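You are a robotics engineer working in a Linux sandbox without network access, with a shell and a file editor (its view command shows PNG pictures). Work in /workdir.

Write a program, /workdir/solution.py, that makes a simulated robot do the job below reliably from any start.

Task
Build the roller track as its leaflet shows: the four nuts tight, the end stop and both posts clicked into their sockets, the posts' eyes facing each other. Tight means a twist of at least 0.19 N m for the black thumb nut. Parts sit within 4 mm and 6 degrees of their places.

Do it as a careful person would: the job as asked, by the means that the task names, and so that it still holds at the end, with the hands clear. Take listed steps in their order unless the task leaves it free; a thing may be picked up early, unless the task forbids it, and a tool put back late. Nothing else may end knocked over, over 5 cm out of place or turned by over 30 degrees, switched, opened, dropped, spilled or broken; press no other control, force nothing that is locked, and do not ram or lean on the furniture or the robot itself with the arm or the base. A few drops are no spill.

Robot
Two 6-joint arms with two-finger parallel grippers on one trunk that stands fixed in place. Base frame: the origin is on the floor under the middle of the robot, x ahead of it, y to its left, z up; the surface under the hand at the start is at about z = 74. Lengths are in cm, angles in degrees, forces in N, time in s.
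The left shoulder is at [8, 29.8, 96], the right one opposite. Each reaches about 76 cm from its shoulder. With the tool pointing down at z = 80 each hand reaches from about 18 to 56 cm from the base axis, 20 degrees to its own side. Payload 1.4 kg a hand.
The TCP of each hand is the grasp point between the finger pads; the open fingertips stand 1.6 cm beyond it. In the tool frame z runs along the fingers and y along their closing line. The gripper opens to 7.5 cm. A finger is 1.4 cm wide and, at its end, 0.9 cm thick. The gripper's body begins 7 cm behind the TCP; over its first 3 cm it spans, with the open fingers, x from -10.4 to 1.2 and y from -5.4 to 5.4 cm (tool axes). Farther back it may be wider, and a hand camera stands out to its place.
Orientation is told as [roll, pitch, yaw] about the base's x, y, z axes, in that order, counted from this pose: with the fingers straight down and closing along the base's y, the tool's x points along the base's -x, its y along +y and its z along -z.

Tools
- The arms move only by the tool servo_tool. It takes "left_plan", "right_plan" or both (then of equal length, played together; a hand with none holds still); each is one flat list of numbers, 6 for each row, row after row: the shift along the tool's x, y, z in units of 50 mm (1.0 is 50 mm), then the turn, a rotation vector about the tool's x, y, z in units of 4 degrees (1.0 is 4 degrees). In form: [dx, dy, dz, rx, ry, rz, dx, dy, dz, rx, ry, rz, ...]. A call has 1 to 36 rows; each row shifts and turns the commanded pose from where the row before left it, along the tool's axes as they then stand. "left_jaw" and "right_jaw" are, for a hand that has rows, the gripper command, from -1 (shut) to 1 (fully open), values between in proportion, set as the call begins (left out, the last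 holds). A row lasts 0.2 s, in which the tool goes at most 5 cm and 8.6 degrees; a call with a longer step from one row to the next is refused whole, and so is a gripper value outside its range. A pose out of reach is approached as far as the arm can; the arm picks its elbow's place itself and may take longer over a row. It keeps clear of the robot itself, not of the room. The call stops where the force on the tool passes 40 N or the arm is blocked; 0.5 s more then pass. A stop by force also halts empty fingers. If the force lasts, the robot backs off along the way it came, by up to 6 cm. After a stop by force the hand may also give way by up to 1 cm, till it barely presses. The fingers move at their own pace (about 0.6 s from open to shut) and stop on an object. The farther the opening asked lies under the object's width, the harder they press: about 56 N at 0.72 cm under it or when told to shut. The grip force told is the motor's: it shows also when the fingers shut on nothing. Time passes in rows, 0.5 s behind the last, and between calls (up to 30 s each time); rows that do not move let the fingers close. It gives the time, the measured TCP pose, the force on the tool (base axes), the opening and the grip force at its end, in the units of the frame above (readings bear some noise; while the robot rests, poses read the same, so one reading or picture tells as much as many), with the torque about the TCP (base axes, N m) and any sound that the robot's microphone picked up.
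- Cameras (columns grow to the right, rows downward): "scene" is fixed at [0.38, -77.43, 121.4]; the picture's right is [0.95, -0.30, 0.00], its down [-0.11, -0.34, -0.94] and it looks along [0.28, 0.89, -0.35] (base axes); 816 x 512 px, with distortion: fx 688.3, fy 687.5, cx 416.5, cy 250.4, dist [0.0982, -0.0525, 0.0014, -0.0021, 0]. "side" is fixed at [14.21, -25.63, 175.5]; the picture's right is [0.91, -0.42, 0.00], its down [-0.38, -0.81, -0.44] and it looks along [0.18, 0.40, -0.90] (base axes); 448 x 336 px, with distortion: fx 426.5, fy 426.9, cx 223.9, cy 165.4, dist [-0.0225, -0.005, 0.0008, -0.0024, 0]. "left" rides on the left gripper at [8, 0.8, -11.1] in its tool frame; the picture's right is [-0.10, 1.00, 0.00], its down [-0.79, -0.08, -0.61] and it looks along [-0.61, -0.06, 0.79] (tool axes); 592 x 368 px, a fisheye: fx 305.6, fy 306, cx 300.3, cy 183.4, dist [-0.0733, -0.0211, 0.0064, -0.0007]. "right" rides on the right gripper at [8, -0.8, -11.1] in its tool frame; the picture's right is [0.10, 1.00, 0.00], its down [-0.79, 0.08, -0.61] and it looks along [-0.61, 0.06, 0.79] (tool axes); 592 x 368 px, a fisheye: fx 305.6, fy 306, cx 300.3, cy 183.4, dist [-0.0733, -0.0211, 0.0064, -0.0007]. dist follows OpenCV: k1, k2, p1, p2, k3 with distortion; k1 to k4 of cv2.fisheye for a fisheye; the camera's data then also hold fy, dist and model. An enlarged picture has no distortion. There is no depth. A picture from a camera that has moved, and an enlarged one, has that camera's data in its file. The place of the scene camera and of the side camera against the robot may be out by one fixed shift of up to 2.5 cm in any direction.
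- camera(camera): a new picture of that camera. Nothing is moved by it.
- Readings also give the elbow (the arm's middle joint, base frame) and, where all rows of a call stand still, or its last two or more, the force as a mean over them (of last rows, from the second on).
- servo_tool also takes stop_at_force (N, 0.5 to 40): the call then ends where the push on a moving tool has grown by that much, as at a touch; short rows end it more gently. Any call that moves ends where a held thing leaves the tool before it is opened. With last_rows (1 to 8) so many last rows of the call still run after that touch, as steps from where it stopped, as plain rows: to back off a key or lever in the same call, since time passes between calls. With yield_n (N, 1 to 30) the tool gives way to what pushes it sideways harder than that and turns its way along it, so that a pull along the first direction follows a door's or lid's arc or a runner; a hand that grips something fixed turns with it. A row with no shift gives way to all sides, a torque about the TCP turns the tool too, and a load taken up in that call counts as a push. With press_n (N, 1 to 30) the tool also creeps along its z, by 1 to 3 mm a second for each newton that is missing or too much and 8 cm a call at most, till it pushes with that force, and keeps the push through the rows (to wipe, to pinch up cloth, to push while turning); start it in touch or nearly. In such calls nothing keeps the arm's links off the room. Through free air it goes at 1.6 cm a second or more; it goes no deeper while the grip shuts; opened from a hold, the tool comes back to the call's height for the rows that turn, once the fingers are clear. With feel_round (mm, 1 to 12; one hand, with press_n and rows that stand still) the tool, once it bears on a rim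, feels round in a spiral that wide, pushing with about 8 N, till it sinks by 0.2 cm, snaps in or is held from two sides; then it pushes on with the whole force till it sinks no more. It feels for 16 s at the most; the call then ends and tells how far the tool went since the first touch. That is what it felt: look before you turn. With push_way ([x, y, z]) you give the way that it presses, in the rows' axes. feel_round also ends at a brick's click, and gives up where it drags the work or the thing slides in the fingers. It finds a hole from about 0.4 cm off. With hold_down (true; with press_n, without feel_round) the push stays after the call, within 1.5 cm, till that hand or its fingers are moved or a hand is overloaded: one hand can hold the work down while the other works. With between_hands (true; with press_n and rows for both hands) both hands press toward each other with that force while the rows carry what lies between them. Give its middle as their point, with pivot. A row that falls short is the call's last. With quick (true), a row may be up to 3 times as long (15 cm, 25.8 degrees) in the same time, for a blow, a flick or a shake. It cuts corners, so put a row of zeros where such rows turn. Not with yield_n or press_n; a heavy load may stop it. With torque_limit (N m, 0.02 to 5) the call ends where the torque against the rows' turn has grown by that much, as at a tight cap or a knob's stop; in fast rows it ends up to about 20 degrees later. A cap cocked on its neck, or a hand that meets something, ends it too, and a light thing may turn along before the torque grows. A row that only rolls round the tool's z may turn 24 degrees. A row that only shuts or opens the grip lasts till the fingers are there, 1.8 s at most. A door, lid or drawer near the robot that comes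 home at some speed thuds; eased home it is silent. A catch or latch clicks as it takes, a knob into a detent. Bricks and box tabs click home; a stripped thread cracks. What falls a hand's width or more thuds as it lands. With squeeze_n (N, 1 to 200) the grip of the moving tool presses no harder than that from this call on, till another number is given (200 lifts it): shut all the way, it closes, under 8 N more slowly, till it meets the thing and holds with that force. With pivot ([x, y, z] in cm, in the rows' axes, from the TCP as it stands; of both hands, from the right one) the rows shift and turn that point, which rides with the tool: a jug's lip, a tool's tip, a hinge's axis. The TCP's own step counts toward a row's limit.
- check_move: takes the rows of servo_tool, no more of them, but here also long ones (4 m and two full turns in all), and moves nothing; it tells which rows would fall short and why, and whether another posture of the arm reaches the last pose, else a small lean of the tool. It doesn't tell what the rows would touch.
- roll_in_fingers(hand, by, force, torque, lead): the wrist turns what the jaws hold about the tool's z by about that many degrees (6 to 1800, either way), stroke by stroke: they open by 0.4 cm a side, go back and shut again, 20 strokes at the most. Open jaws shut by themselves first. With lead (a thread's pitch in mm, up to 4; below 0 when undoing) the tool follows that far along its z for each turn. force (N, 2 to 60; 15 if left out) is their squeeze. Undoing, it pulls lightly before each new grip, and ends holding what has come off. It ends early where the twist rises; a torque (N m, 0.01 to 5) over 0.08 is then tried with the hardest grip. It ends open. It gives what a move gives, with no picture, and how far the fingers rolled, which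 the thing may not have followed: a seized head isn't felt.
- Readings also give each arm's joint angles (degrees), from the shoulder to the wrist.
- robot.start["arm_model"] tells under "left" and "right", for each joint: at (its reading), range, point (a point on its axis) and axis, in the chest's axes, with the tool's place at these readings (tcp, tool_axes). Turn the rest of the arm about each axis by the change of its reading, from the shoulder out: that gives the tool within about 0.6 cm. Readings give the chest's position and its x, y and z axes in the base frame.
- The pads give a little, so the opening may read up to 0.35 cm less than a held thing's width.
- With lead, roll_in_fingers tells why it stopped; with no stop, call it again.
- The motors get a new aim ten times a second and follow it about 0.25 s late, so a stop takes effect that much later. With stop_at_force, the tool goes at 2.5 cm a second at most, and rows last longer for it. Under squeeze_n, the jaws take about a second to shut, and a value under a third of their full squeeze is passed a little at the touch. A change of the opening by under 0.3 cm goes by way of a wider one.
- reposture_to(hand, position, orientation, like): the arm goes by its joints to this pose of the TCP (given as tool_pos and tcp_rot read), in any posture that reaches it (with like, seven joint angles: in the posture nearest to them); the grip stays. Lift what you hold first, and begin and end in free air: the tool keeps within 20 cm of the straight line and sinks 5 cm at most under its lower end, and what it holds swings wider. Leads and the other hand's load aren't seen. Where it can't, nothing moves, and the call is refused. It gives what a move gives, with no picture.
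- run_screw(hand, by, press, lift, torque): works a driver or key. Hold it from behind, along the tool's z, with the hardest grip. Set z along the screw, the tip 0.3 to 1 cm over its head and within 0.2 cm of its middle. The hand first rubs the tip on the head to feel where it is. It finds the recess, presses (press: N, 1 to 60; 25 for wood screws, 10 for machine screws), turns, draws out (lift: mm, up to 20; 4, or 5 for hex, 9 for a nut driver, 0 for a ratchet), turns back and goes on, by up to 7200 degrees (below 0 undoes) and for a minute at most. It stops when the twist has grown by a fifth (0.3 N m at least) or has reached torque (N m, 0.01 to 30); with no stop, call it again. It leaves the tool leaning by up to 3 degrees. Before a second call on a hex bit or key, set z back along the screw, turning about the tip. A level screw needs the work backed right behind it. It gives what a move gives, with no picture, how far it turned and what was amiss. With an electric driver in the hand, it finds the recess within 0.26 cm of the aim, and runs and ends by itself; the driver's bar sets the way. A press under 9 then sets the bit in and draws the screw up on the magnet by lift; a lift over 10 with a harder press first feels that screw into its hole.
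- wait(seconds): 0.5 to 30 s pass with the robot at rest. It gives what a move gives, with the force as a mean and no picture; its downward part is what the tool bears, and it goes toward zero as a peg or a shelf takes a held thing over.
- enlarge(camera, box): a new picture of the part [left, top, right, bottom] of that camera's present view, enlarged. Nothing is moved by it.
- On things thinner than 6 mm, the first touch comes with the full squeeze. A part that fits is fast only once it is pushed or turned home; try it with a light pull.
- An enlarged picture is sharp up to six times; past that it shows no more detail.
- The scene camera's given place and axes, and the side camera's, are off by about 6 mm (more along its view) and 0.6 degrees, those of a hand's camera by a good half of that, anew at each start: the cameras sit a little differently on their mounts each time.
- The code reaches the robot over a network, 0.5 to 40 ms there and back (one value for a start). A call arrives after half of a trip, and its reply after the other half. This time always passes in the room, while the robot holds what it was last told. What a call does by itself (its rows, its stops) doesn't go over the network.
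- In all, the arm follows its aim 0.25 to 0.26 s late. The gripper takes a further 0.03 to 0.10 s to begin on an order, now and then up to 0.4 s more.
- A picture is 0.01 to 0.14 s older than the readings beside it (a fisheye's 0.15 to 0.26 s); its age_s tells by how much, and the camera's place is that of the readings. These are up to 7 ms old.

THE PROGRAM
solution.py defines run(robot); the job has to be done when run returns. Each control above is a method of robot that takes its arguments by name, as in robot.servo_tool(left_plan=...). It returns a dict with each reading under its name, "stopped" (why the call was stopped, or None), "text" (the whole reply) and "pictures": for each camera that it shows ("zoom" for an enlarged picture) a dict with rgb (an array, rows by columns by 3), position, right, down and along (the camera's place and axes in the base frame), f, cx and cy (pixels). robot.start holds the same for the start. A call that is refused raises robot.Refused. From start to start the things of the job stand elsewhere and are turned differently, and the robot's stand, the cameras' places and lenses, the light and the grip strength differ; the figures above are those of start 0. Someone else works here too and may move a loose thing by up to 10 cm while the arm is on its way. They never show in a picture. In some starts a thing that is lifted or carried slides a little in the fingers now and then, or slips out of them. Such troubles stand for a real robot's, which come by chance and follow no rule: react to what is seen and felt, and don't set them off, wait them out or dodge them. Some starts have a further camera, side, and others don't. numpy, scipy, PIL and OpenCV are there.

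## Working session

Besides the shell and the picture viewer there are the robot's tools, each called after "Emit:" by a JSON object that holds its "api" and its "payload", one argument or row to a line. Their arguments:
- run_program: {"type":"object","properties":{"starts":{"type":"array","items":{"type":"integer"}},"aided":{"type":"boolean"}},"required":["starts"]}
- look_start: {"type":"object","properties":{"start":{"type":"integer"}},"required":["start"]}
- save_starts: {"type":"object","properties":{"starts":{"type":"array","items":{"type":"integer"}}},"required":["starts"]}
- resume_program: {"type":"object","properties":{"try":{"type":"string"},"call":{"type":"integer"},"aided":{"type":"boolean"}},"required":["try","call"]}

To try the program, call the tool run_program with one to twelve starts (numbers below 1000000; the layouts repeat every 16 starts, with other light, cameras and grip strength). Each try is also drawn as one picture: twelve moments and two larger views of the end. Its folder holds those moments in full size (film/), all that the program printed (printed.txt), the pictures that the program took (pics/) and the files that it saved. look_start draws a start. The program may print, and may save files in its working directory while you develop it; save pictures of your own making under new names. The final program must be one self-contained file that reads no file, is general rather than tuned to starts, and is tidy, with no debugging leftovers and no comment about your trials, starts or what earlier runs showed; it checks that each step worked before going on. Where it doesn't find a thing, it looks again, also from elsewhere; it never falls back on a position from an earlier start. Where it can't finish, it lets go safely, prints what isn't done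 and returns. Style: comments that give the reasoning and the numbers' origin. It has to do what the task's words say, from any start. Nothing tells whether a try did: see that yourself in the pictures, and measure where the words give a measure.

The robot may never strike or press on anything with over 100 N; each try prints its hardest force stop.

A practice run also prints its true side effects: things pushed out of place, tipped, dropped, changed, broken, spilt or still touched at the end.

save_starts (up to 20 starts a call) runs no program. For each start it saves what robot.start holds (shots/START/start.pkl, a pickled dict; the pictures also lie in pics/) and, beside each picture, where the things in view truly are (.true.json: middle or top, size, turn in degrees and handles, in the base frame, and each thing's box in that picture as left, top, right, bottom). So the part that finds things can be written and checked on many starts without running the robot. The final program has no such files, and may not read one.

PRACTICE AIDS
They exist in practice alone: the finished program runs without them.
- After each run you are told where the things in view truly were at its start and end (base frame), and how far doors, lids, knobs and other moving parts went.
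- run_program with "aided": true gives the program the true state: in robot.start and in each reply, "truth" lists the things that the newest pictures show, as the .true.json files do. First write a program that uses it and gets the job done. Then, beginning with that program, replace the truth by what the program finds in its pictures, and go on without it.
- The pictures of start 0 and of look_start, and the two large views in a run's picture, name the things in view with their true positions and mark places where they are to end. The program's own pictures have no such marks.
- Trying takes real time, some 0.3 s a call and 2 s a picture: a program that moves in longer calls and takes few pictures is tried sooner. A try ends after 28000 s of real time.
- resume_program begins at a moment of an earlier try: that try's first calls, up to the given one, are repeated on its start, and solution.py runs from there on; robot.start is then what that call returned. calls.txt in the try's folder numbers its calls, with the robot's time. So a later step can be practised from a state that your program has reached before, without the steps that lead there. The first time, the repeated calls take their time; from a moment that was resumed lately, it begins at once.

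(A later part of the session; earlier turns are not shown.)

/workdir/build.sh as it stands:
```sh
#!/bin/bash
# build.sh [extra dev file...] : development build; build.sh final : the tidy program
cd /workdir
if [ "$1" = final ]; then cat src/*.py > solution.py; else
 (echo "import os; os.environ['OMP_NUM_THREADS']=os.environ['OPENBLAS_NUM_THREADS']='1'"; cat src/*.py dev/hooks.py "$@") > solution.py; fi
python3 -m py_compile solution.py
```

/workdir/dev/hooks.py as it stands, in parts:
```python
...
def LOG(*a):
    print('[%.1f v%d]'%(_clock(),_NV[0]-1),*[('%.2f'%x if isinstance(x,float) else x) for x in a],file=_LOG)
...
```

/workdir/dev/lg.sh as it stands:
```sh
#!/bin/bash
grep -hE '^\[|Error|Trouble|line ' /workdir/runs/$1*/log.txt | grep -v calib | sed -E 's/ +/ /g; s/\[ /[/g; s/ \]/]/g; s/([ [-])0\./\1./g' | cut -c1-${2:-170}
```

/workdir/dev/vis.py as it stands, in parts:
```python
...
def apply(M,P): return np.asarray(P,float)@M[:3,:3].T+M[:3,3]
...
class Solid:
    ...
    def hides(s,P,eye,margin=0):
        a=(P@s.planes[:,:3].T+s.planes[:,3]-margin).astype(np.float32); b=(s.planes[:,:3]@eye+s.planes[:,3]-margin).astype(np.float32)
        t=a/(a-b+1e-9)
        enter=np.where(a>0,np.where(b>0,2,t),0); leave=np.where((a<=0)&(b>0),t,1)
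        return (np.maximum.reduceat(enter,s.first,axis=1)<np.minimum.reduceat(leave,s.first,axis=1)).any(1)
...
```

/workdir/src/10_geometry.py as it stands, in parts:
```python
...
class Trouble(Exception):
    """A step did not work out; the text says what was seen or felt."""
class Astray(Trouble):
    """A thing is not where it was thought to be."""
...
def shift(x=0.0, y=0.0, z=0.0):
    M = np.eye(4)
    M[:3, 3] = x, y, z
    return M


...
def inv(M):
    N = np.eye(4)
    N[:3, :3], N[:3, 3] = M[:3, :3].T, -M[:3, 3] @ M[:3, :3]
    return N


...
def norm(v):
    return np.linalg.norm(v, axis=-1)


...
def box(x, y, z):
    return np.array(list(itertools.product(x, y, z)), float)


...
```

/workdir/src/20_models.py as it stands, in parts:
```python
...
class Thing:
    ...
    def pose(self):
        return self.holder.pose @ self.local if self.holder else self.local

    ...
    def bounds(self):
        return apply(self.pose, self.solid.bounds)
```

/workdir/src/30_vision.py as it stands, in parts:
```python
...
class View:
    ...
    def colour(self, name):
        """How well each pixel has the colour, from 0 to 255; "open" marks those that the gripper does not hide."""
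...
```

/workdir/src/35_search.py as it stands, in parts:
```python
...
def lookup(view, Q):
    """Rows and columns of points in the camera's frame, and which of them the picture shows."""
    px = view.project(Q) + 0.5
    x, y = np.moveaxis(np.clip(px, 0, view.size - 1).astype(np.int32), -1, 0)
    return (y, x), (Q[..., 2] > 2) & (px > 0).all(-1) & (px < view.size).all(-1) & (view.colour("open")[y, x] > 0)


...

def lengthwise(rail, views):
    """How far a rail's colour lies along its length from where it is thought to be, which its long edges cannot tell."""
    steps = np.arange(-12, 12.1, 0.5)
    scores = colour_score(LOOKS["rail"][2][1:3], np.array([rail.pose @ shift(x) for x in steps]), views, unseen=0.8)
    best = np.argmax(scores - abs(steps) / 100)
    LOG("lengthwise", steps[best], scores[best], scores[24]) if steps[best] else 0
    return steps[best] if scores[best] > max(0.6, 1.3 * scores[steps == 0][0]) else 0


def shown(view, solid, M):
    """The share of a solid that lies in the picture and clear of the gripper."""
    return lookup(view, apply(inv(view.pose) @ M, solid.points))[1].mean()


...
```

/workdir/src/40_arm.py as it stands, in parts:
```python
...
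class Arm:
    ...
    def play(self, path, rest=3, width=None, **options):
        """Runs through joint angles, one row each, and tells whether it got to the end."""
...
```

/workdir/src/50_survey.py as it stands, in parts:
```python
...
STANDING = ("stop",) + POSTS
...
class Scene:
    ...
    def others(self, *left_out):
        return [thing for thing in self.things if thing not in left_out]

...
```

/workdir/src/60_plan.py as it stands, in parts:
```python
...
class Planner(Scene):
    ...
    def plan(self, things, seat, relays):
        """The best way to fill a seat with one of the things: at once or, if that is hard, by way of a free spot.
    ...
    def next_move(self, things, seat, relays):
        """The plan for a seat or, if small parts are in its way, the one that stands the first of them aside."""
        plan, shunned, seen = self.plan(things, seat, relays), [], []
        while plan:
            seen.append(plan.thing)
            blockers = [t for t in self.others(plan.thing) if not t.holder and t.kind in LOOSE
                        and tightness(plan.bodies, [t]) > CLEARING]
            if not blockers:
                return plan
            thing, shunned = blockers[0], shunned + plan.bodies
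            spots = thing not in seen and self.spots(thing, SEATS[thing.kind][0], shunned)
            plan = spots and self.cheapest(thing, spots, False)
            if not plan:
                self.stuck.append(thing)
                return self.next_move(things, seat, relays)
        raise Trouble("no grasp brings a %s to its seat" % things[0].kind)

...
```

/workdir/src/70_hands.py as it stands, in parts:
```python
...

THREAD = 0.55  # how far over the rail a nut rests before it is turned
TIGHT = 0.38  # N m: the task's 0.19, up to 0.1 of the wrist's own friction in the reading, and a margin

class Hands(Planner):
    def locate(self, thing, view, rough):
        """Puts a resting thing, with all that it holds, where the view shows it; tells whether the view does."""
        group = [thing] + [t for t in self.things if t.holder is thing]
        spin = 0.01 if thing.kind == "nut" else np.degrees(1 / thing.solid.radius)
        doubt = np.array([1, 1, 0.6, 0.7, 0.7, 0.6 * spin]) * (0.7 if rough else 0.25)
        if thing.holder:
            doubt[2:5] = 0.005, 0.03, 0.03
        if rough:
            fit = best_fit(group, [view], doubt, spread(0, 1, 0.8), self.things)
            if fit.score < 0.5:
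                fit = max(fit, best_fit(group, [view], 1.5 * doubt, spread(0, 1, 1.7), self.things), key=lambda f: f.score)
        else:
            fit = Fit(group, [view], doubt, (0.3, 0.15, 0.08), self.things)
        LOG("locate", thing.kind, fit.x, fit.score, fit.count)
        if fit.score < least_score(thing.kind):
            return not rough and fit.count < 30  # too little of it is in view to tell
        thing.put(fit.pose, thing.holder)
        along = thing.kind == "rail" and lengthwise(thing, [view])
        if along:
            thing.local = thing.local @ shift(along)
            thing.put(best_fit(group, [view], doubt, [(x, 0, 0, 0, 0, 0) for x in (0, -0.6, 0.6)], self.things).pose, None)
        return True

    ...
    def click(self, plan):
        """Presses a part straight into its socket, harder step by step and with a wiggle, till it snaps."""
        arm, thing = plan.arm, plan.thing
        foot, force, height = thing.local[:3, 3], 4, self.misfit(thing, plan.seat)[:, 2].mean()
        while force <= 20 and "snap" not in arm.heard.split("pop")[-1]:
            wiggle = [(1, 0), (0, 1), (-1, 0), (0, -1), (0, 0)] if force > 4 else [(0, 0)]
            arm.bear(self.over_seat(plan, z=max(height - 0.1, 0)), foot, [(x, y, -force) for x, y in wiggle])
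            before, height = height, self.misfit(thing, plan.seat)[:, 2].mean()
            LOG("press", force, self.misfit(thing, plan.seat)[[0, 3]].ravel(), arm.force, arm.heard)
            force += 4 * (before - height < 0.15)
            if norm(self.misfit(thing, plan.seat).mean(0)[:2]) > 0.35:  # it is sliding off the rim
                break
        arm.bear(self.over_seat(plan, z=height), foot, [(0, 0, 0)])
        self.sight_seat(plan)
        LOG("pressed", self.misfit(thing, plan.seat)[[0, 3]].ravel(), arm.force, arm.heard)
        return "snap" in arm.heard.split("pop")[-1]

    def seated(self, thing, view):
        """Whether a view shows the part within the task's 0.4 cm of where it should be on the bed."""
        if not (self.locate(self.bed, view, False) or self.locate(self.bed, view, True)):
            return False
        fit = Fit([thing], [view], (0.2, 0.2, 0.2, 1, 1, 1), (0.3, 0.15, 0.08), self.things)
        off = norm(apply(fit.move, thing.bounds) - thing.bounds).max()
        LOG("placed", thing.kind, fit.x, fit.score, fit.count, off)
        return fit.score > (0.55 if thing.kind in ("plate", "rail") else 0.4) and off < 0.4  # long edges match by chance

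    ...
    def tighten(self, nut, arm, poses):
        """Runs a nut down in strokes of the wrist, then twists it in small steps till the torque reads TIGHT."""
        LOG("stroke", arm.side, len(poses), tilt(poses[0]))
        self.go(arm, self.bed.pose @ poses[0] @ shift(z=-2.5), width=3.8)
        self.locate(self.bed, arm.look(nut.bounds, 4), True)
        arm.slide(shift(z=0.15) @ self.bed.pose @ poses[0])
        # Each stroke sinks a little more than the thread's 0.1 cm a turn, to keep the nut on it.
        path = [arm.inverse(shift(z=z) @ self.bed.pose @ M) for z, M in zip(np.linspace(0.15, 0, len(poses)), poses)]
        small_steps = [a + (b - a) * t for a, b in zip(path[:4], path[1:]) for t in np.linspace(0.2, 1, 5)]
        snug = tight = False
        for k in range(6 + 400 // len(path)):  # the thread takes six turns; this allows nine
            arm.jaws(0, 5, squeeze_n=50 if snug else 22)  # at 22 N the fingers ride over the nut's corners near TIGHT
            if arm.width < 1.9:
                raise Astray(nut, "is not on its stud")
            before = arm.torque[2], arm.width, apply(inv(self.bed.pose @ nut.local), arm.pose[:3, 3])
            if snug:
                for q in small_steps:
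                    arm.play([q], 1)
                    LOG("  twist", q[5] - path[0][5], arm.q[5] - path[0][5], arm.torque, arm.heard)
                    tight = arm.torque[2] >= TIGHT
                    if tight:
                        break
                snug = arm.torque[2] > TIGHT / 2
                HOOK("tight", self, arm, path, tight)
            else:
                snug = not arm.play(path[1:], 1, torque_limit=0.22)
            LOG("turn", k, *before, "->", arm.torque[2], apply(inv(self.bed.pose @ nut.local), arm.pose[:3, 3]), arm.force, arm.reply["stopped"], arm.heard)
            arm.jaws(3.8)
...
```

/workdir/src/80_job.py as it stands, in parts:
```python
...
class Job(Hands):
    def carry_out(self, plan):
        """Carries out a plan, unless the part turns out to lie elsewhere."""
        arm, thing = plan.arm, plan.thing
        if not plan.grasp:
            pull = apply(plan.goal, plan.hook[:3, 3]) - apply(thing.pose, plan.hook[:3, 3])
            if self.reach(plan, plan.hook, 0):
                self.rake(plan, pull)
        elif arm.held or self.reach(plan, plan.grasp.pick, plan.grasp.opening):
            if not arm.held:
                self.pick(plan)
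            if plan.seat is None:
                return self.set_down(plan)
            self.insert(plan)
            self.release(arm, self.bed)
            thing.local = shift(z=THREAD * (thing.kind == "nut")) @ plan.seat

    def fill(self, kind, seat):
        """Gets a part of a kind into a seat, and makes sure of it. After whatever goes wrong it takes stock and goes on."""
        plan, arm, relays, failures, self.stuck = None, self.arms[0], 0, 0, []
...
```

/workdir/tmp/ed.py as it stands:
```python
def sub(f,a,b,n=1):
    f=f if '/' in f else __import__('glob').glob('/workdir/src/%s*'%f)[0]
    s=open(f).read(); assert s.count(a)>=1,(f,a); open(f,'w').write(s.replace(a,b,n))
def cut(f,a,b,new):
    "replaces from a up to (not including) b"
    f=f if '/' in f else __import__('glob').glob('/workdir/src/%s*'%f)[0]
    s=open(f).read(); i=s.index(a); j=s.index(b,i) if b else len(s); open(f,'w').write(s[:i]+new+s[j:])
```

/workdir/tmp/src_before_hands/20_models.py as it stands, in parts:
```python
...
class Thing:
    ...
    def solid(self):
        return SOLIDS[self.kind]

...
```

```bash
cd /workdir; for s in 33 36 37 42 43 46; do echo == $s; dev/lg.sh 027_start$s 150 | grep -E "PLAN|RAKE|raked|SOUGHT|TROUBLE|peck|pressed|placed|INSPECT|set " | sed -E 's/ v[-0-9]+\]/]/; s/placed (\w+) \[.*\]/placed \1/; s/(peck . \S+) \[(\S+ \S+ \S+).*\] \[.* (\S+)\]/\1 \2 F\3/; s/pressed \[.*\]/pressed/; s/(PLAN \w+ \w+ \S+) \[.*\] \[.*\] tilt/\1 t/' | tr '\n' ' ' | cut -c1-2600; echo; done
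```

```text
== 33
[.0] PLAN rail right 10.34 t 34 -8 0 [62. -3.] [21.1] TROUBLE the rail has moved  [32.2] SOUGHT rail [61.98 -4.41 74.59] .05 [32.2] PLAN rail right 11.55 t 34 -12 0 [56. 7.5] [52.3] TROUBLE the rail has moved  [63.5] SOUGHT rail [61.88 -4.4 74.58] .04 [63.5] PLAN rail right 11.97 t 12 8 0 [62. -9.] [105.2] set [.38 -.1 .31 .49 -.79 -.02] [-4.4 .2 5.] [108.5] PLAN rail right 8.91 t 34 0 0 [62. -3.] [127.1] TROUBLE the rail has moved  [138.2] SOUGHT rail [62.4 -8.62 74.6] .08 [138.2] PLAN rail right 9.23 t 34 0 0 [56. 7.5] [175.0] set [.31 .25 .09 .02 -.02 -.12] [-2.3 -3.1 1.7] [178.1] PLAN rail left 1.36 t 18 0 0  [226.2] peck 0 0 .09 -.04 1.7 F-.5  [234.2] placed rail .93 188 .05 [234.2] RAKE right 9.10 [67.4 -10.03 74.59] [-9.05 -1.94 2.04] 34.00 [65.04 -9.6] -12.00 [262.9] raked [-.12 .22 .13 -.87 .01 .6] [3.9 -.6 -.3] [273.3] SOUGHT rail [65.82 -9.47 74.58] .03 [273.3] PLAN rail right 7.77 t 42 0 0  [318.3] peck 0 0 .07 -.04 1.97 F.2  [327.4] placed rail .79 204 .07 [327.4] PLAN stop right 1.33 t 34 0 0 [50. 7.5] [357.4] set [-.05 -.44 -.03 .09 .03 .06] [-4. -2.1 1.9] [360.7] PLAN stop left .40 t 0 0 0  [409.5] peck 0 0 . -.01 .49 F.2  [415.0] pressed snap [419.5] placed stop .76 193 .19 [419.5] PLAN reflector left 2.55 t 42 0 -15 [48.5 10.5] [447.9] set [.03 .34 .12 1.03 -1.44 .12] [-3.2 2.4 7.] [451.2] PLAN reflector left .16 t 6 0 0  [494.4] peck 0 0 .01 . .57 F.2  [499.4] pressed snap [504.0] placed reflector .77 166 .16 [504.0] PLAN sender left 2.49 t 6 5 0  [555.8] peck 0 0 .05 .02 .27 F.4  [560.2] pressed snap [564.9] placed sender .72 199 .34 [569.6] placed rail .92 226 .05 [569.6] placed rail .85 294 .07 [569.6] placed stop .75 90 .20 [569.6] placed sender .58 93 .14 [569.6] placed reflector .75 65 .08 [569.6] INSPECT [] 

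== 36
[.0] PLAN rail left 5.46 t 24 -12 0  [48.1] peck 0 0 -.1 -.04 1.75 F-.1  [55.4] placed rail .94 210 .07 [55.4] RAKE left 7.88 [67.5 .57 74.58] [5.88 -2. 2.12] 42.00 [63.94 .02] 18.00 [85.1] raked [.02 -.38 -.17 .57 -.01 .22] [2.7 -.6 -.2] [95.8] SOUGHT rail [64.31 .41 74.61] .13 [95.8] PLAN rail left 6.03 t 18 -12 0  [135.2] peck 0 0 .01 .03 1.67 F.3  [143.4] placed rail .85 324 .10 [143.4] PLAN stop left 1.23 t 18 -5 0  [184.3] peck 0 0 -.09 -.2 .6 F7.2  [194.8] peck 0 0 .02 .04 .26 F.  [198.5] pressed snap [203.0] placed stop .80 137 .10 [203.0] PLAN reflector left 2.43 t 12 0 0  [244.6] peck 0 0 -.18 -.02 .39 F.1  [248.7] pressed snap [253.2] placed reflector .84 188 .40 [257.6] placed reflector .79 172 .27 [257.6] PLAN sender left 2.72 t 34 0 0  [299.6] peck 0 0 -.03 -.02 .32 F-.1  [305.3] pressed snap [310.3] placed sender .81 216 .13 [313.6] placed rail .91 234 .03 [313.6] placed rail .96 218 .06 [313.6] placed stop .76 90 .19 [313.6] placed sender .59 87 .29 [313.6] placed reflector .74 59 .04 [313.6] INSPECT [] 

== 37
[.0] PLAN rail left 3.41 t 26 4 0  [36.4] peck 0 0 -.02 -.03 1.85 F.  [44.3] placed rail .92 181 .05 [44.3] TROUBLE no grasp brings a rail to its seat  [53.0] TROUBLE no grasp brings a rail to its seat  [53.0] TROUBLE no grasp brings a rail to its seat  [53.0] TROUBLE no grasp brings a rail to its seat  [53.0] TROUBLE no grasp brings a rail to its seat  [53.0] PLAN stop left .05 t 0 0 0  [109.8] peck 0 0 .02 .07 .43 F1.  [115.0] pressed snap [120.2] placed stop .82 206 .06 [120.2] PLAN reflector right 2.73 t 50 0 0 [48.5 12.] [149.8] set [.34 -.01 .25 -. -.54 .04] [-2.4 -2.3 2.2] [152.8] PLAN reflector left .16 t 6 0 0  [195.8] peck 0 0 -.02 .04 .36 F.3  [199.9] pressed snap [204.4] placed reflector .72 165 .22 [204.4] PLAN sender left 1.96 t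 34 0 0  [247.8] peck 0 0 -.07 -.02 .34 F-.1  [252.1] pressed snap [256.9] placed sender .69 232 .24 [261.5] placed rail .91 254 .08 [261.5] placed stop .76 96 .19 [261.5] placed sender .67 80 .24 [261.5] placed reflector .74 72 .08 [261.5] INSPECT [] 

== 42
[.0] PLAN rail left 4.37 t 30 0 0  [14.5] TROUBLE the rail does not show where it was  [32.3] SOUGHT rail [57.85 4.74 74.59] .05 [32.3] PLAN rail left 1.90 t 18 -4 0  [70.3] peck 0 0 -. .06 1.89 F.2  [77.9] placed rail .92 208 .05 [77.9] RAKE left 4.99 [62.16 -.1 74.59] [9.21 -1.64 2.08] 34.00 [59.77 -.32] 12.00 [99.1] raked [-.16 .1 .31 .07 -.6 -.05] [2.5 -.4 1.4] [107.6] SOUGHT rail [60.79 -.35 74.62] .11 [107.6] PLAN rail left 4.09 t 26 4 0 [48.5 15.] [133.7] set [.01 -.13 -.01 -. .06 -.] [-3.6 -.8 3.8] [137.0] PLAN rail left .40 t 0 0 0  [161.9] peck 0 0 -.05 -.03 1.5 F.1  [170.1] placed rail .94 203 .04 [170.1] PLAN stop right .78 t 12 0 0  [207.8] peck 0 0 .03 .03 .46 F-.1  [211.5] pressed snap [216.1] placed stop .70 154 .15 [216.1] PLAN reflector left .72 t 18 0 0  [262.1] peck 0 0 . .03 .25 F.3  [266.2] pressed snap [270.8] placed reflector .76 157 .10 [270.8] PLAN sender right .85 t 34 0 0 [50. 6.] [301.5] set [-.11 -.4 .27 -.63 -.09 .2] [-2.3 -2.9 1.8] [305.4] PLAN sender left .36 t 0 0 0  [345.8] peck 0 0 -.01 -. .26 F.3  [349.7] pressed snap [354.3] placed sender .81 212 .21 [357.2] placed rail .94 243 .06 [357.2] placed rail .85 261 .05 [357.2] placed stop .72 88 .15 [357.2] placed sender .53 79 .30 [357.2] placed reflector .79 60 .06 [357.2] INSPECT [] 

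== 43
[.0] PLAN rail right 5.03 t 34 -8 0  [16.8] TROUBLE the rail has moved  [28.2] SOUGHT rail [57.9 -12.79 74.58] .04 [28.2] PLAN stop right .80 t 6 0 0 [44. -18.] [54.4] TROUBLE the stop slipped out of the fingers  [64.8] SOUGHT stop [37.6 -20.05 76.83] 83.75 [64.8] PLAN rail right 2.58 t 18 -8 0  [102.2] peck 0 0 .06 .05 1.9 F-.4  [109.9] placed rail .95 222 .08 [109.9] RAKE right 2.08 [63.87 -16.95 74.57] [-8.83 -1.96 2.04] 26.00 [57.54 -15.35] -33.00 [129.8] raked [.17 -.02 .03 .16 -.12 -.14] [1.8 . -1.1] [140.3] SOUGHT rail [58.51 -15.35 74.59] .05 [140.3] PLAN rail right .92 t 18 0 0  [180.3] peck 0 0 -.06 .04 1.87 F-1.  [187.8] placed rail .92 241 .13 [187.8] TROUBLE no grasp brings a stop to its seat  [187.8] TROUBLE no grasp brings a stop to its seat  [187.8] TROUBLE no grasp brings a stop to its seat  [187.8] TROUBLE no grasp brings a stop to its seat  [187.8] TROUBLE no grasp brings a stop to its seat  [187.8] PLAN reflector left 2.41 t 34 0 15  [244.7] peck 0 0 .05 .09 .65 F8.4  [249.8] pressed snap [254.4] placed reflector .74 171 .10 [254.4] PLAN sender right .62 t 12 0 0  [293.4] peck 0 0 -.09 .06 .67 F-.7  [298.8] pressed snappop [305.6] peck 0 0 .02 -.01 .41 F-.2 snappop [309.7] pressed snappopsnap [314.0] placed sender .79 213 .10 [323.6] placed rail .95 233 .08 [323.6] placed rail .91 253 .09 [323.6] placed sender .57 109 .24 [323.6] placed reflector .70 72 .06 [323.6] INSPECT [] 

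== 46
[.0] PLAN rail left 4.48 t 18 -8 0  [49.5] peck 0 0 -.02 .05 1.85 F-.2  [57.5] placed rail .95 232 .06 [57.5] RAKE right 7.66 [66.01 -.27 74.57] [-9.2 -2.02 2.13] 42.00 [62.41 -.12] -18.00 [83.2] raked [.04 .1 .1 .13 -.1 -.21] [2.9 1.7 -.2] [92.9] SOUGHT rail [62.22 3.57 74.58] .05 [92.9] PLAN rail left 4.53 t 26 8 0  [140.8] peck 0 0 .02 -.03 1.86 F-.9  [148.4] placed rail .95 173 .08 [148.4] PLAN stop left 1.97 t 12 -5 0  [191.0] peck 0 0 . .07 .33 F-.1  [196.1] pressed snap [200.5] placed stop .78 151 .17 [200.5] PLAN reflector left 2.18 t 18 0 0  [235.4] peck 0 0 . -. .52 F.1  [241.1] pressed snap [245.9] placed reflector .75 222 .32 [245.9] PLAN sender left 2.97 t 42 0 15 [48.5 6.] [279.1] set [.53 -.14 .06 -.09 -.85 -.01] [-3. .6 2.7] [282.4] PLAN sender left .00 t 0 0 0  [324.4] peck 0 0 -.01 -.04 .32 F.7  [328.6] pressed snap [332.9] placed sender .79 212 .11 [335.9] placed rail .88 250 .25 [335.9] placed rail .84 298 .05 [335.9] placed stop .72 87 .16 [335.9] placed sender .49 73 .18 [335.9] placed reflector .75 57 .03 [335.9] INSPECT [] 
```

```bash
cd /workdir; PYTHONPATH=tmp python3 - <<'E'
from ed import *
cut('35','def lengthwise','def shown','''def lengthwise(rail, view, others):
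    """How far a rail's colour lies along its length from where it is thought to be, which its long edges cannot tell."""
    marks, steps = box(np.arange(-24, 24, 0.25), [0], [0.55]), np.arange(-12, 12.1, 0.25)
    P, eye = apply(rail.pose, marks), view.pose[:3, 3]
    at, seen = lookup(view, apply(inv(view.pose), P))
    for other in others:
        seen &= ~other.solid.hides(apply(inv(other.pose), P), apply(inv(other.pose), eye), 0.3)
    yellow, eye = (view.colour("yellow")[at] / 255 - 0.5) / 2 * seen, apply(inv(rail.pose), eye)
    gains = np.array([yellow @ rail.solid.hides(marks - (x, 0, 0), eye - (x, 0, 0)) for x in steps])
    gains -= gains[steps == 0]  # in cm of the line that come to have the right colour
    best = np.argmax(gains - abs(steps) / 5)
    LOG("lengthwise", steps[best], gains[best]) if steps[best] else 0
    return steps[best] if gains[best] > 0.8 else 0


''')
sub('70','''along = thing.kind == "rail" and lengthwise(thing, [view])''','''along = rough and thing.kind == "rail" and lengthwise(thing, view, self.others(thing))''')
sub('70','''        off = norm(apply(fit.move, thing.bounds) - thing.bounds).max()
''','''        off = norm(apply(fit.move, thing.bounds[::2]) - thing.bounds[::2]).max()  # at the corners of its underside
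''')
cut('70','        small_steps = [','        snug = tight','''        small_steps = [a + (b - a) * t for a, b in zip(path[:7], path[1:]) for t in (1 / 3, 2 / 3, 1)]
''')
sub('70','''                for q in small_steps:
                    arm.play([q], 1)
''','''                for q in small_steps:  # the pads give so much that a step adds under 0.1 N m
                    earlier = arm.torque[2]
                    arm.play([q], 1)
''')
sub('70','''tight = arm.torque[2] >= TIGHT''','''tight = (earlier + arm.torque[2]) / 2 >= TIGHT''')
sub('70','''TIGHT = 0.38  # N m: the task's 0.19, up to 0.1 of the wrist's own friction in the reading, and a margin''','''TIGHT = 0.4  # N m: the task's 0.19, up to 0.1 of the wrist's own friction in the reading, and as much for its noise''')
sub('70','''        while force <= 20 and "snap" not in arm.heard.split("pop")[-1]:''','''        while force <= 20 and not snapped(arm):''')
sub('70','''        return "snap" in arm.heard.split("pop")[-1]''','''        return snapped(arm)''')
sub('70','''THREAD = 0.55''','''def snapped(arm):
    """Whether a part was heard to snap into its socket, and not to pop out again."""
    return "snap" in arm.heard.split("pop")[-1]


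THREAD = 0.55''')
sub('80','''            thing.local = shift(z=THREAD * (thing.kind == "nut")) @ plan.seat
''','''            thing.local = shift(z=THREAD * (thing.kind == "nut")) @ plan.seat
            if thing.kind in STANDING and not snapped(arm):
                raise Astray(thing, "has popped out of its socket")
''')
sub('60','''        raise Trouble("no grasp brings a %s to its seat" % things[0].kind)''','''        raise Astray(things[0], "cannot be brought to its seat from where it seems to be")''')
E
cat > dev/e17.py <<'E'
_run=run
def run(robot):
    try: _run(robot)
    except Exception: LOG(_tb.format_exc()); print('CRASH',_tb.format_exc()[-300:])
E
./build.sh dev/e17.py
```

```text
(no output)
```

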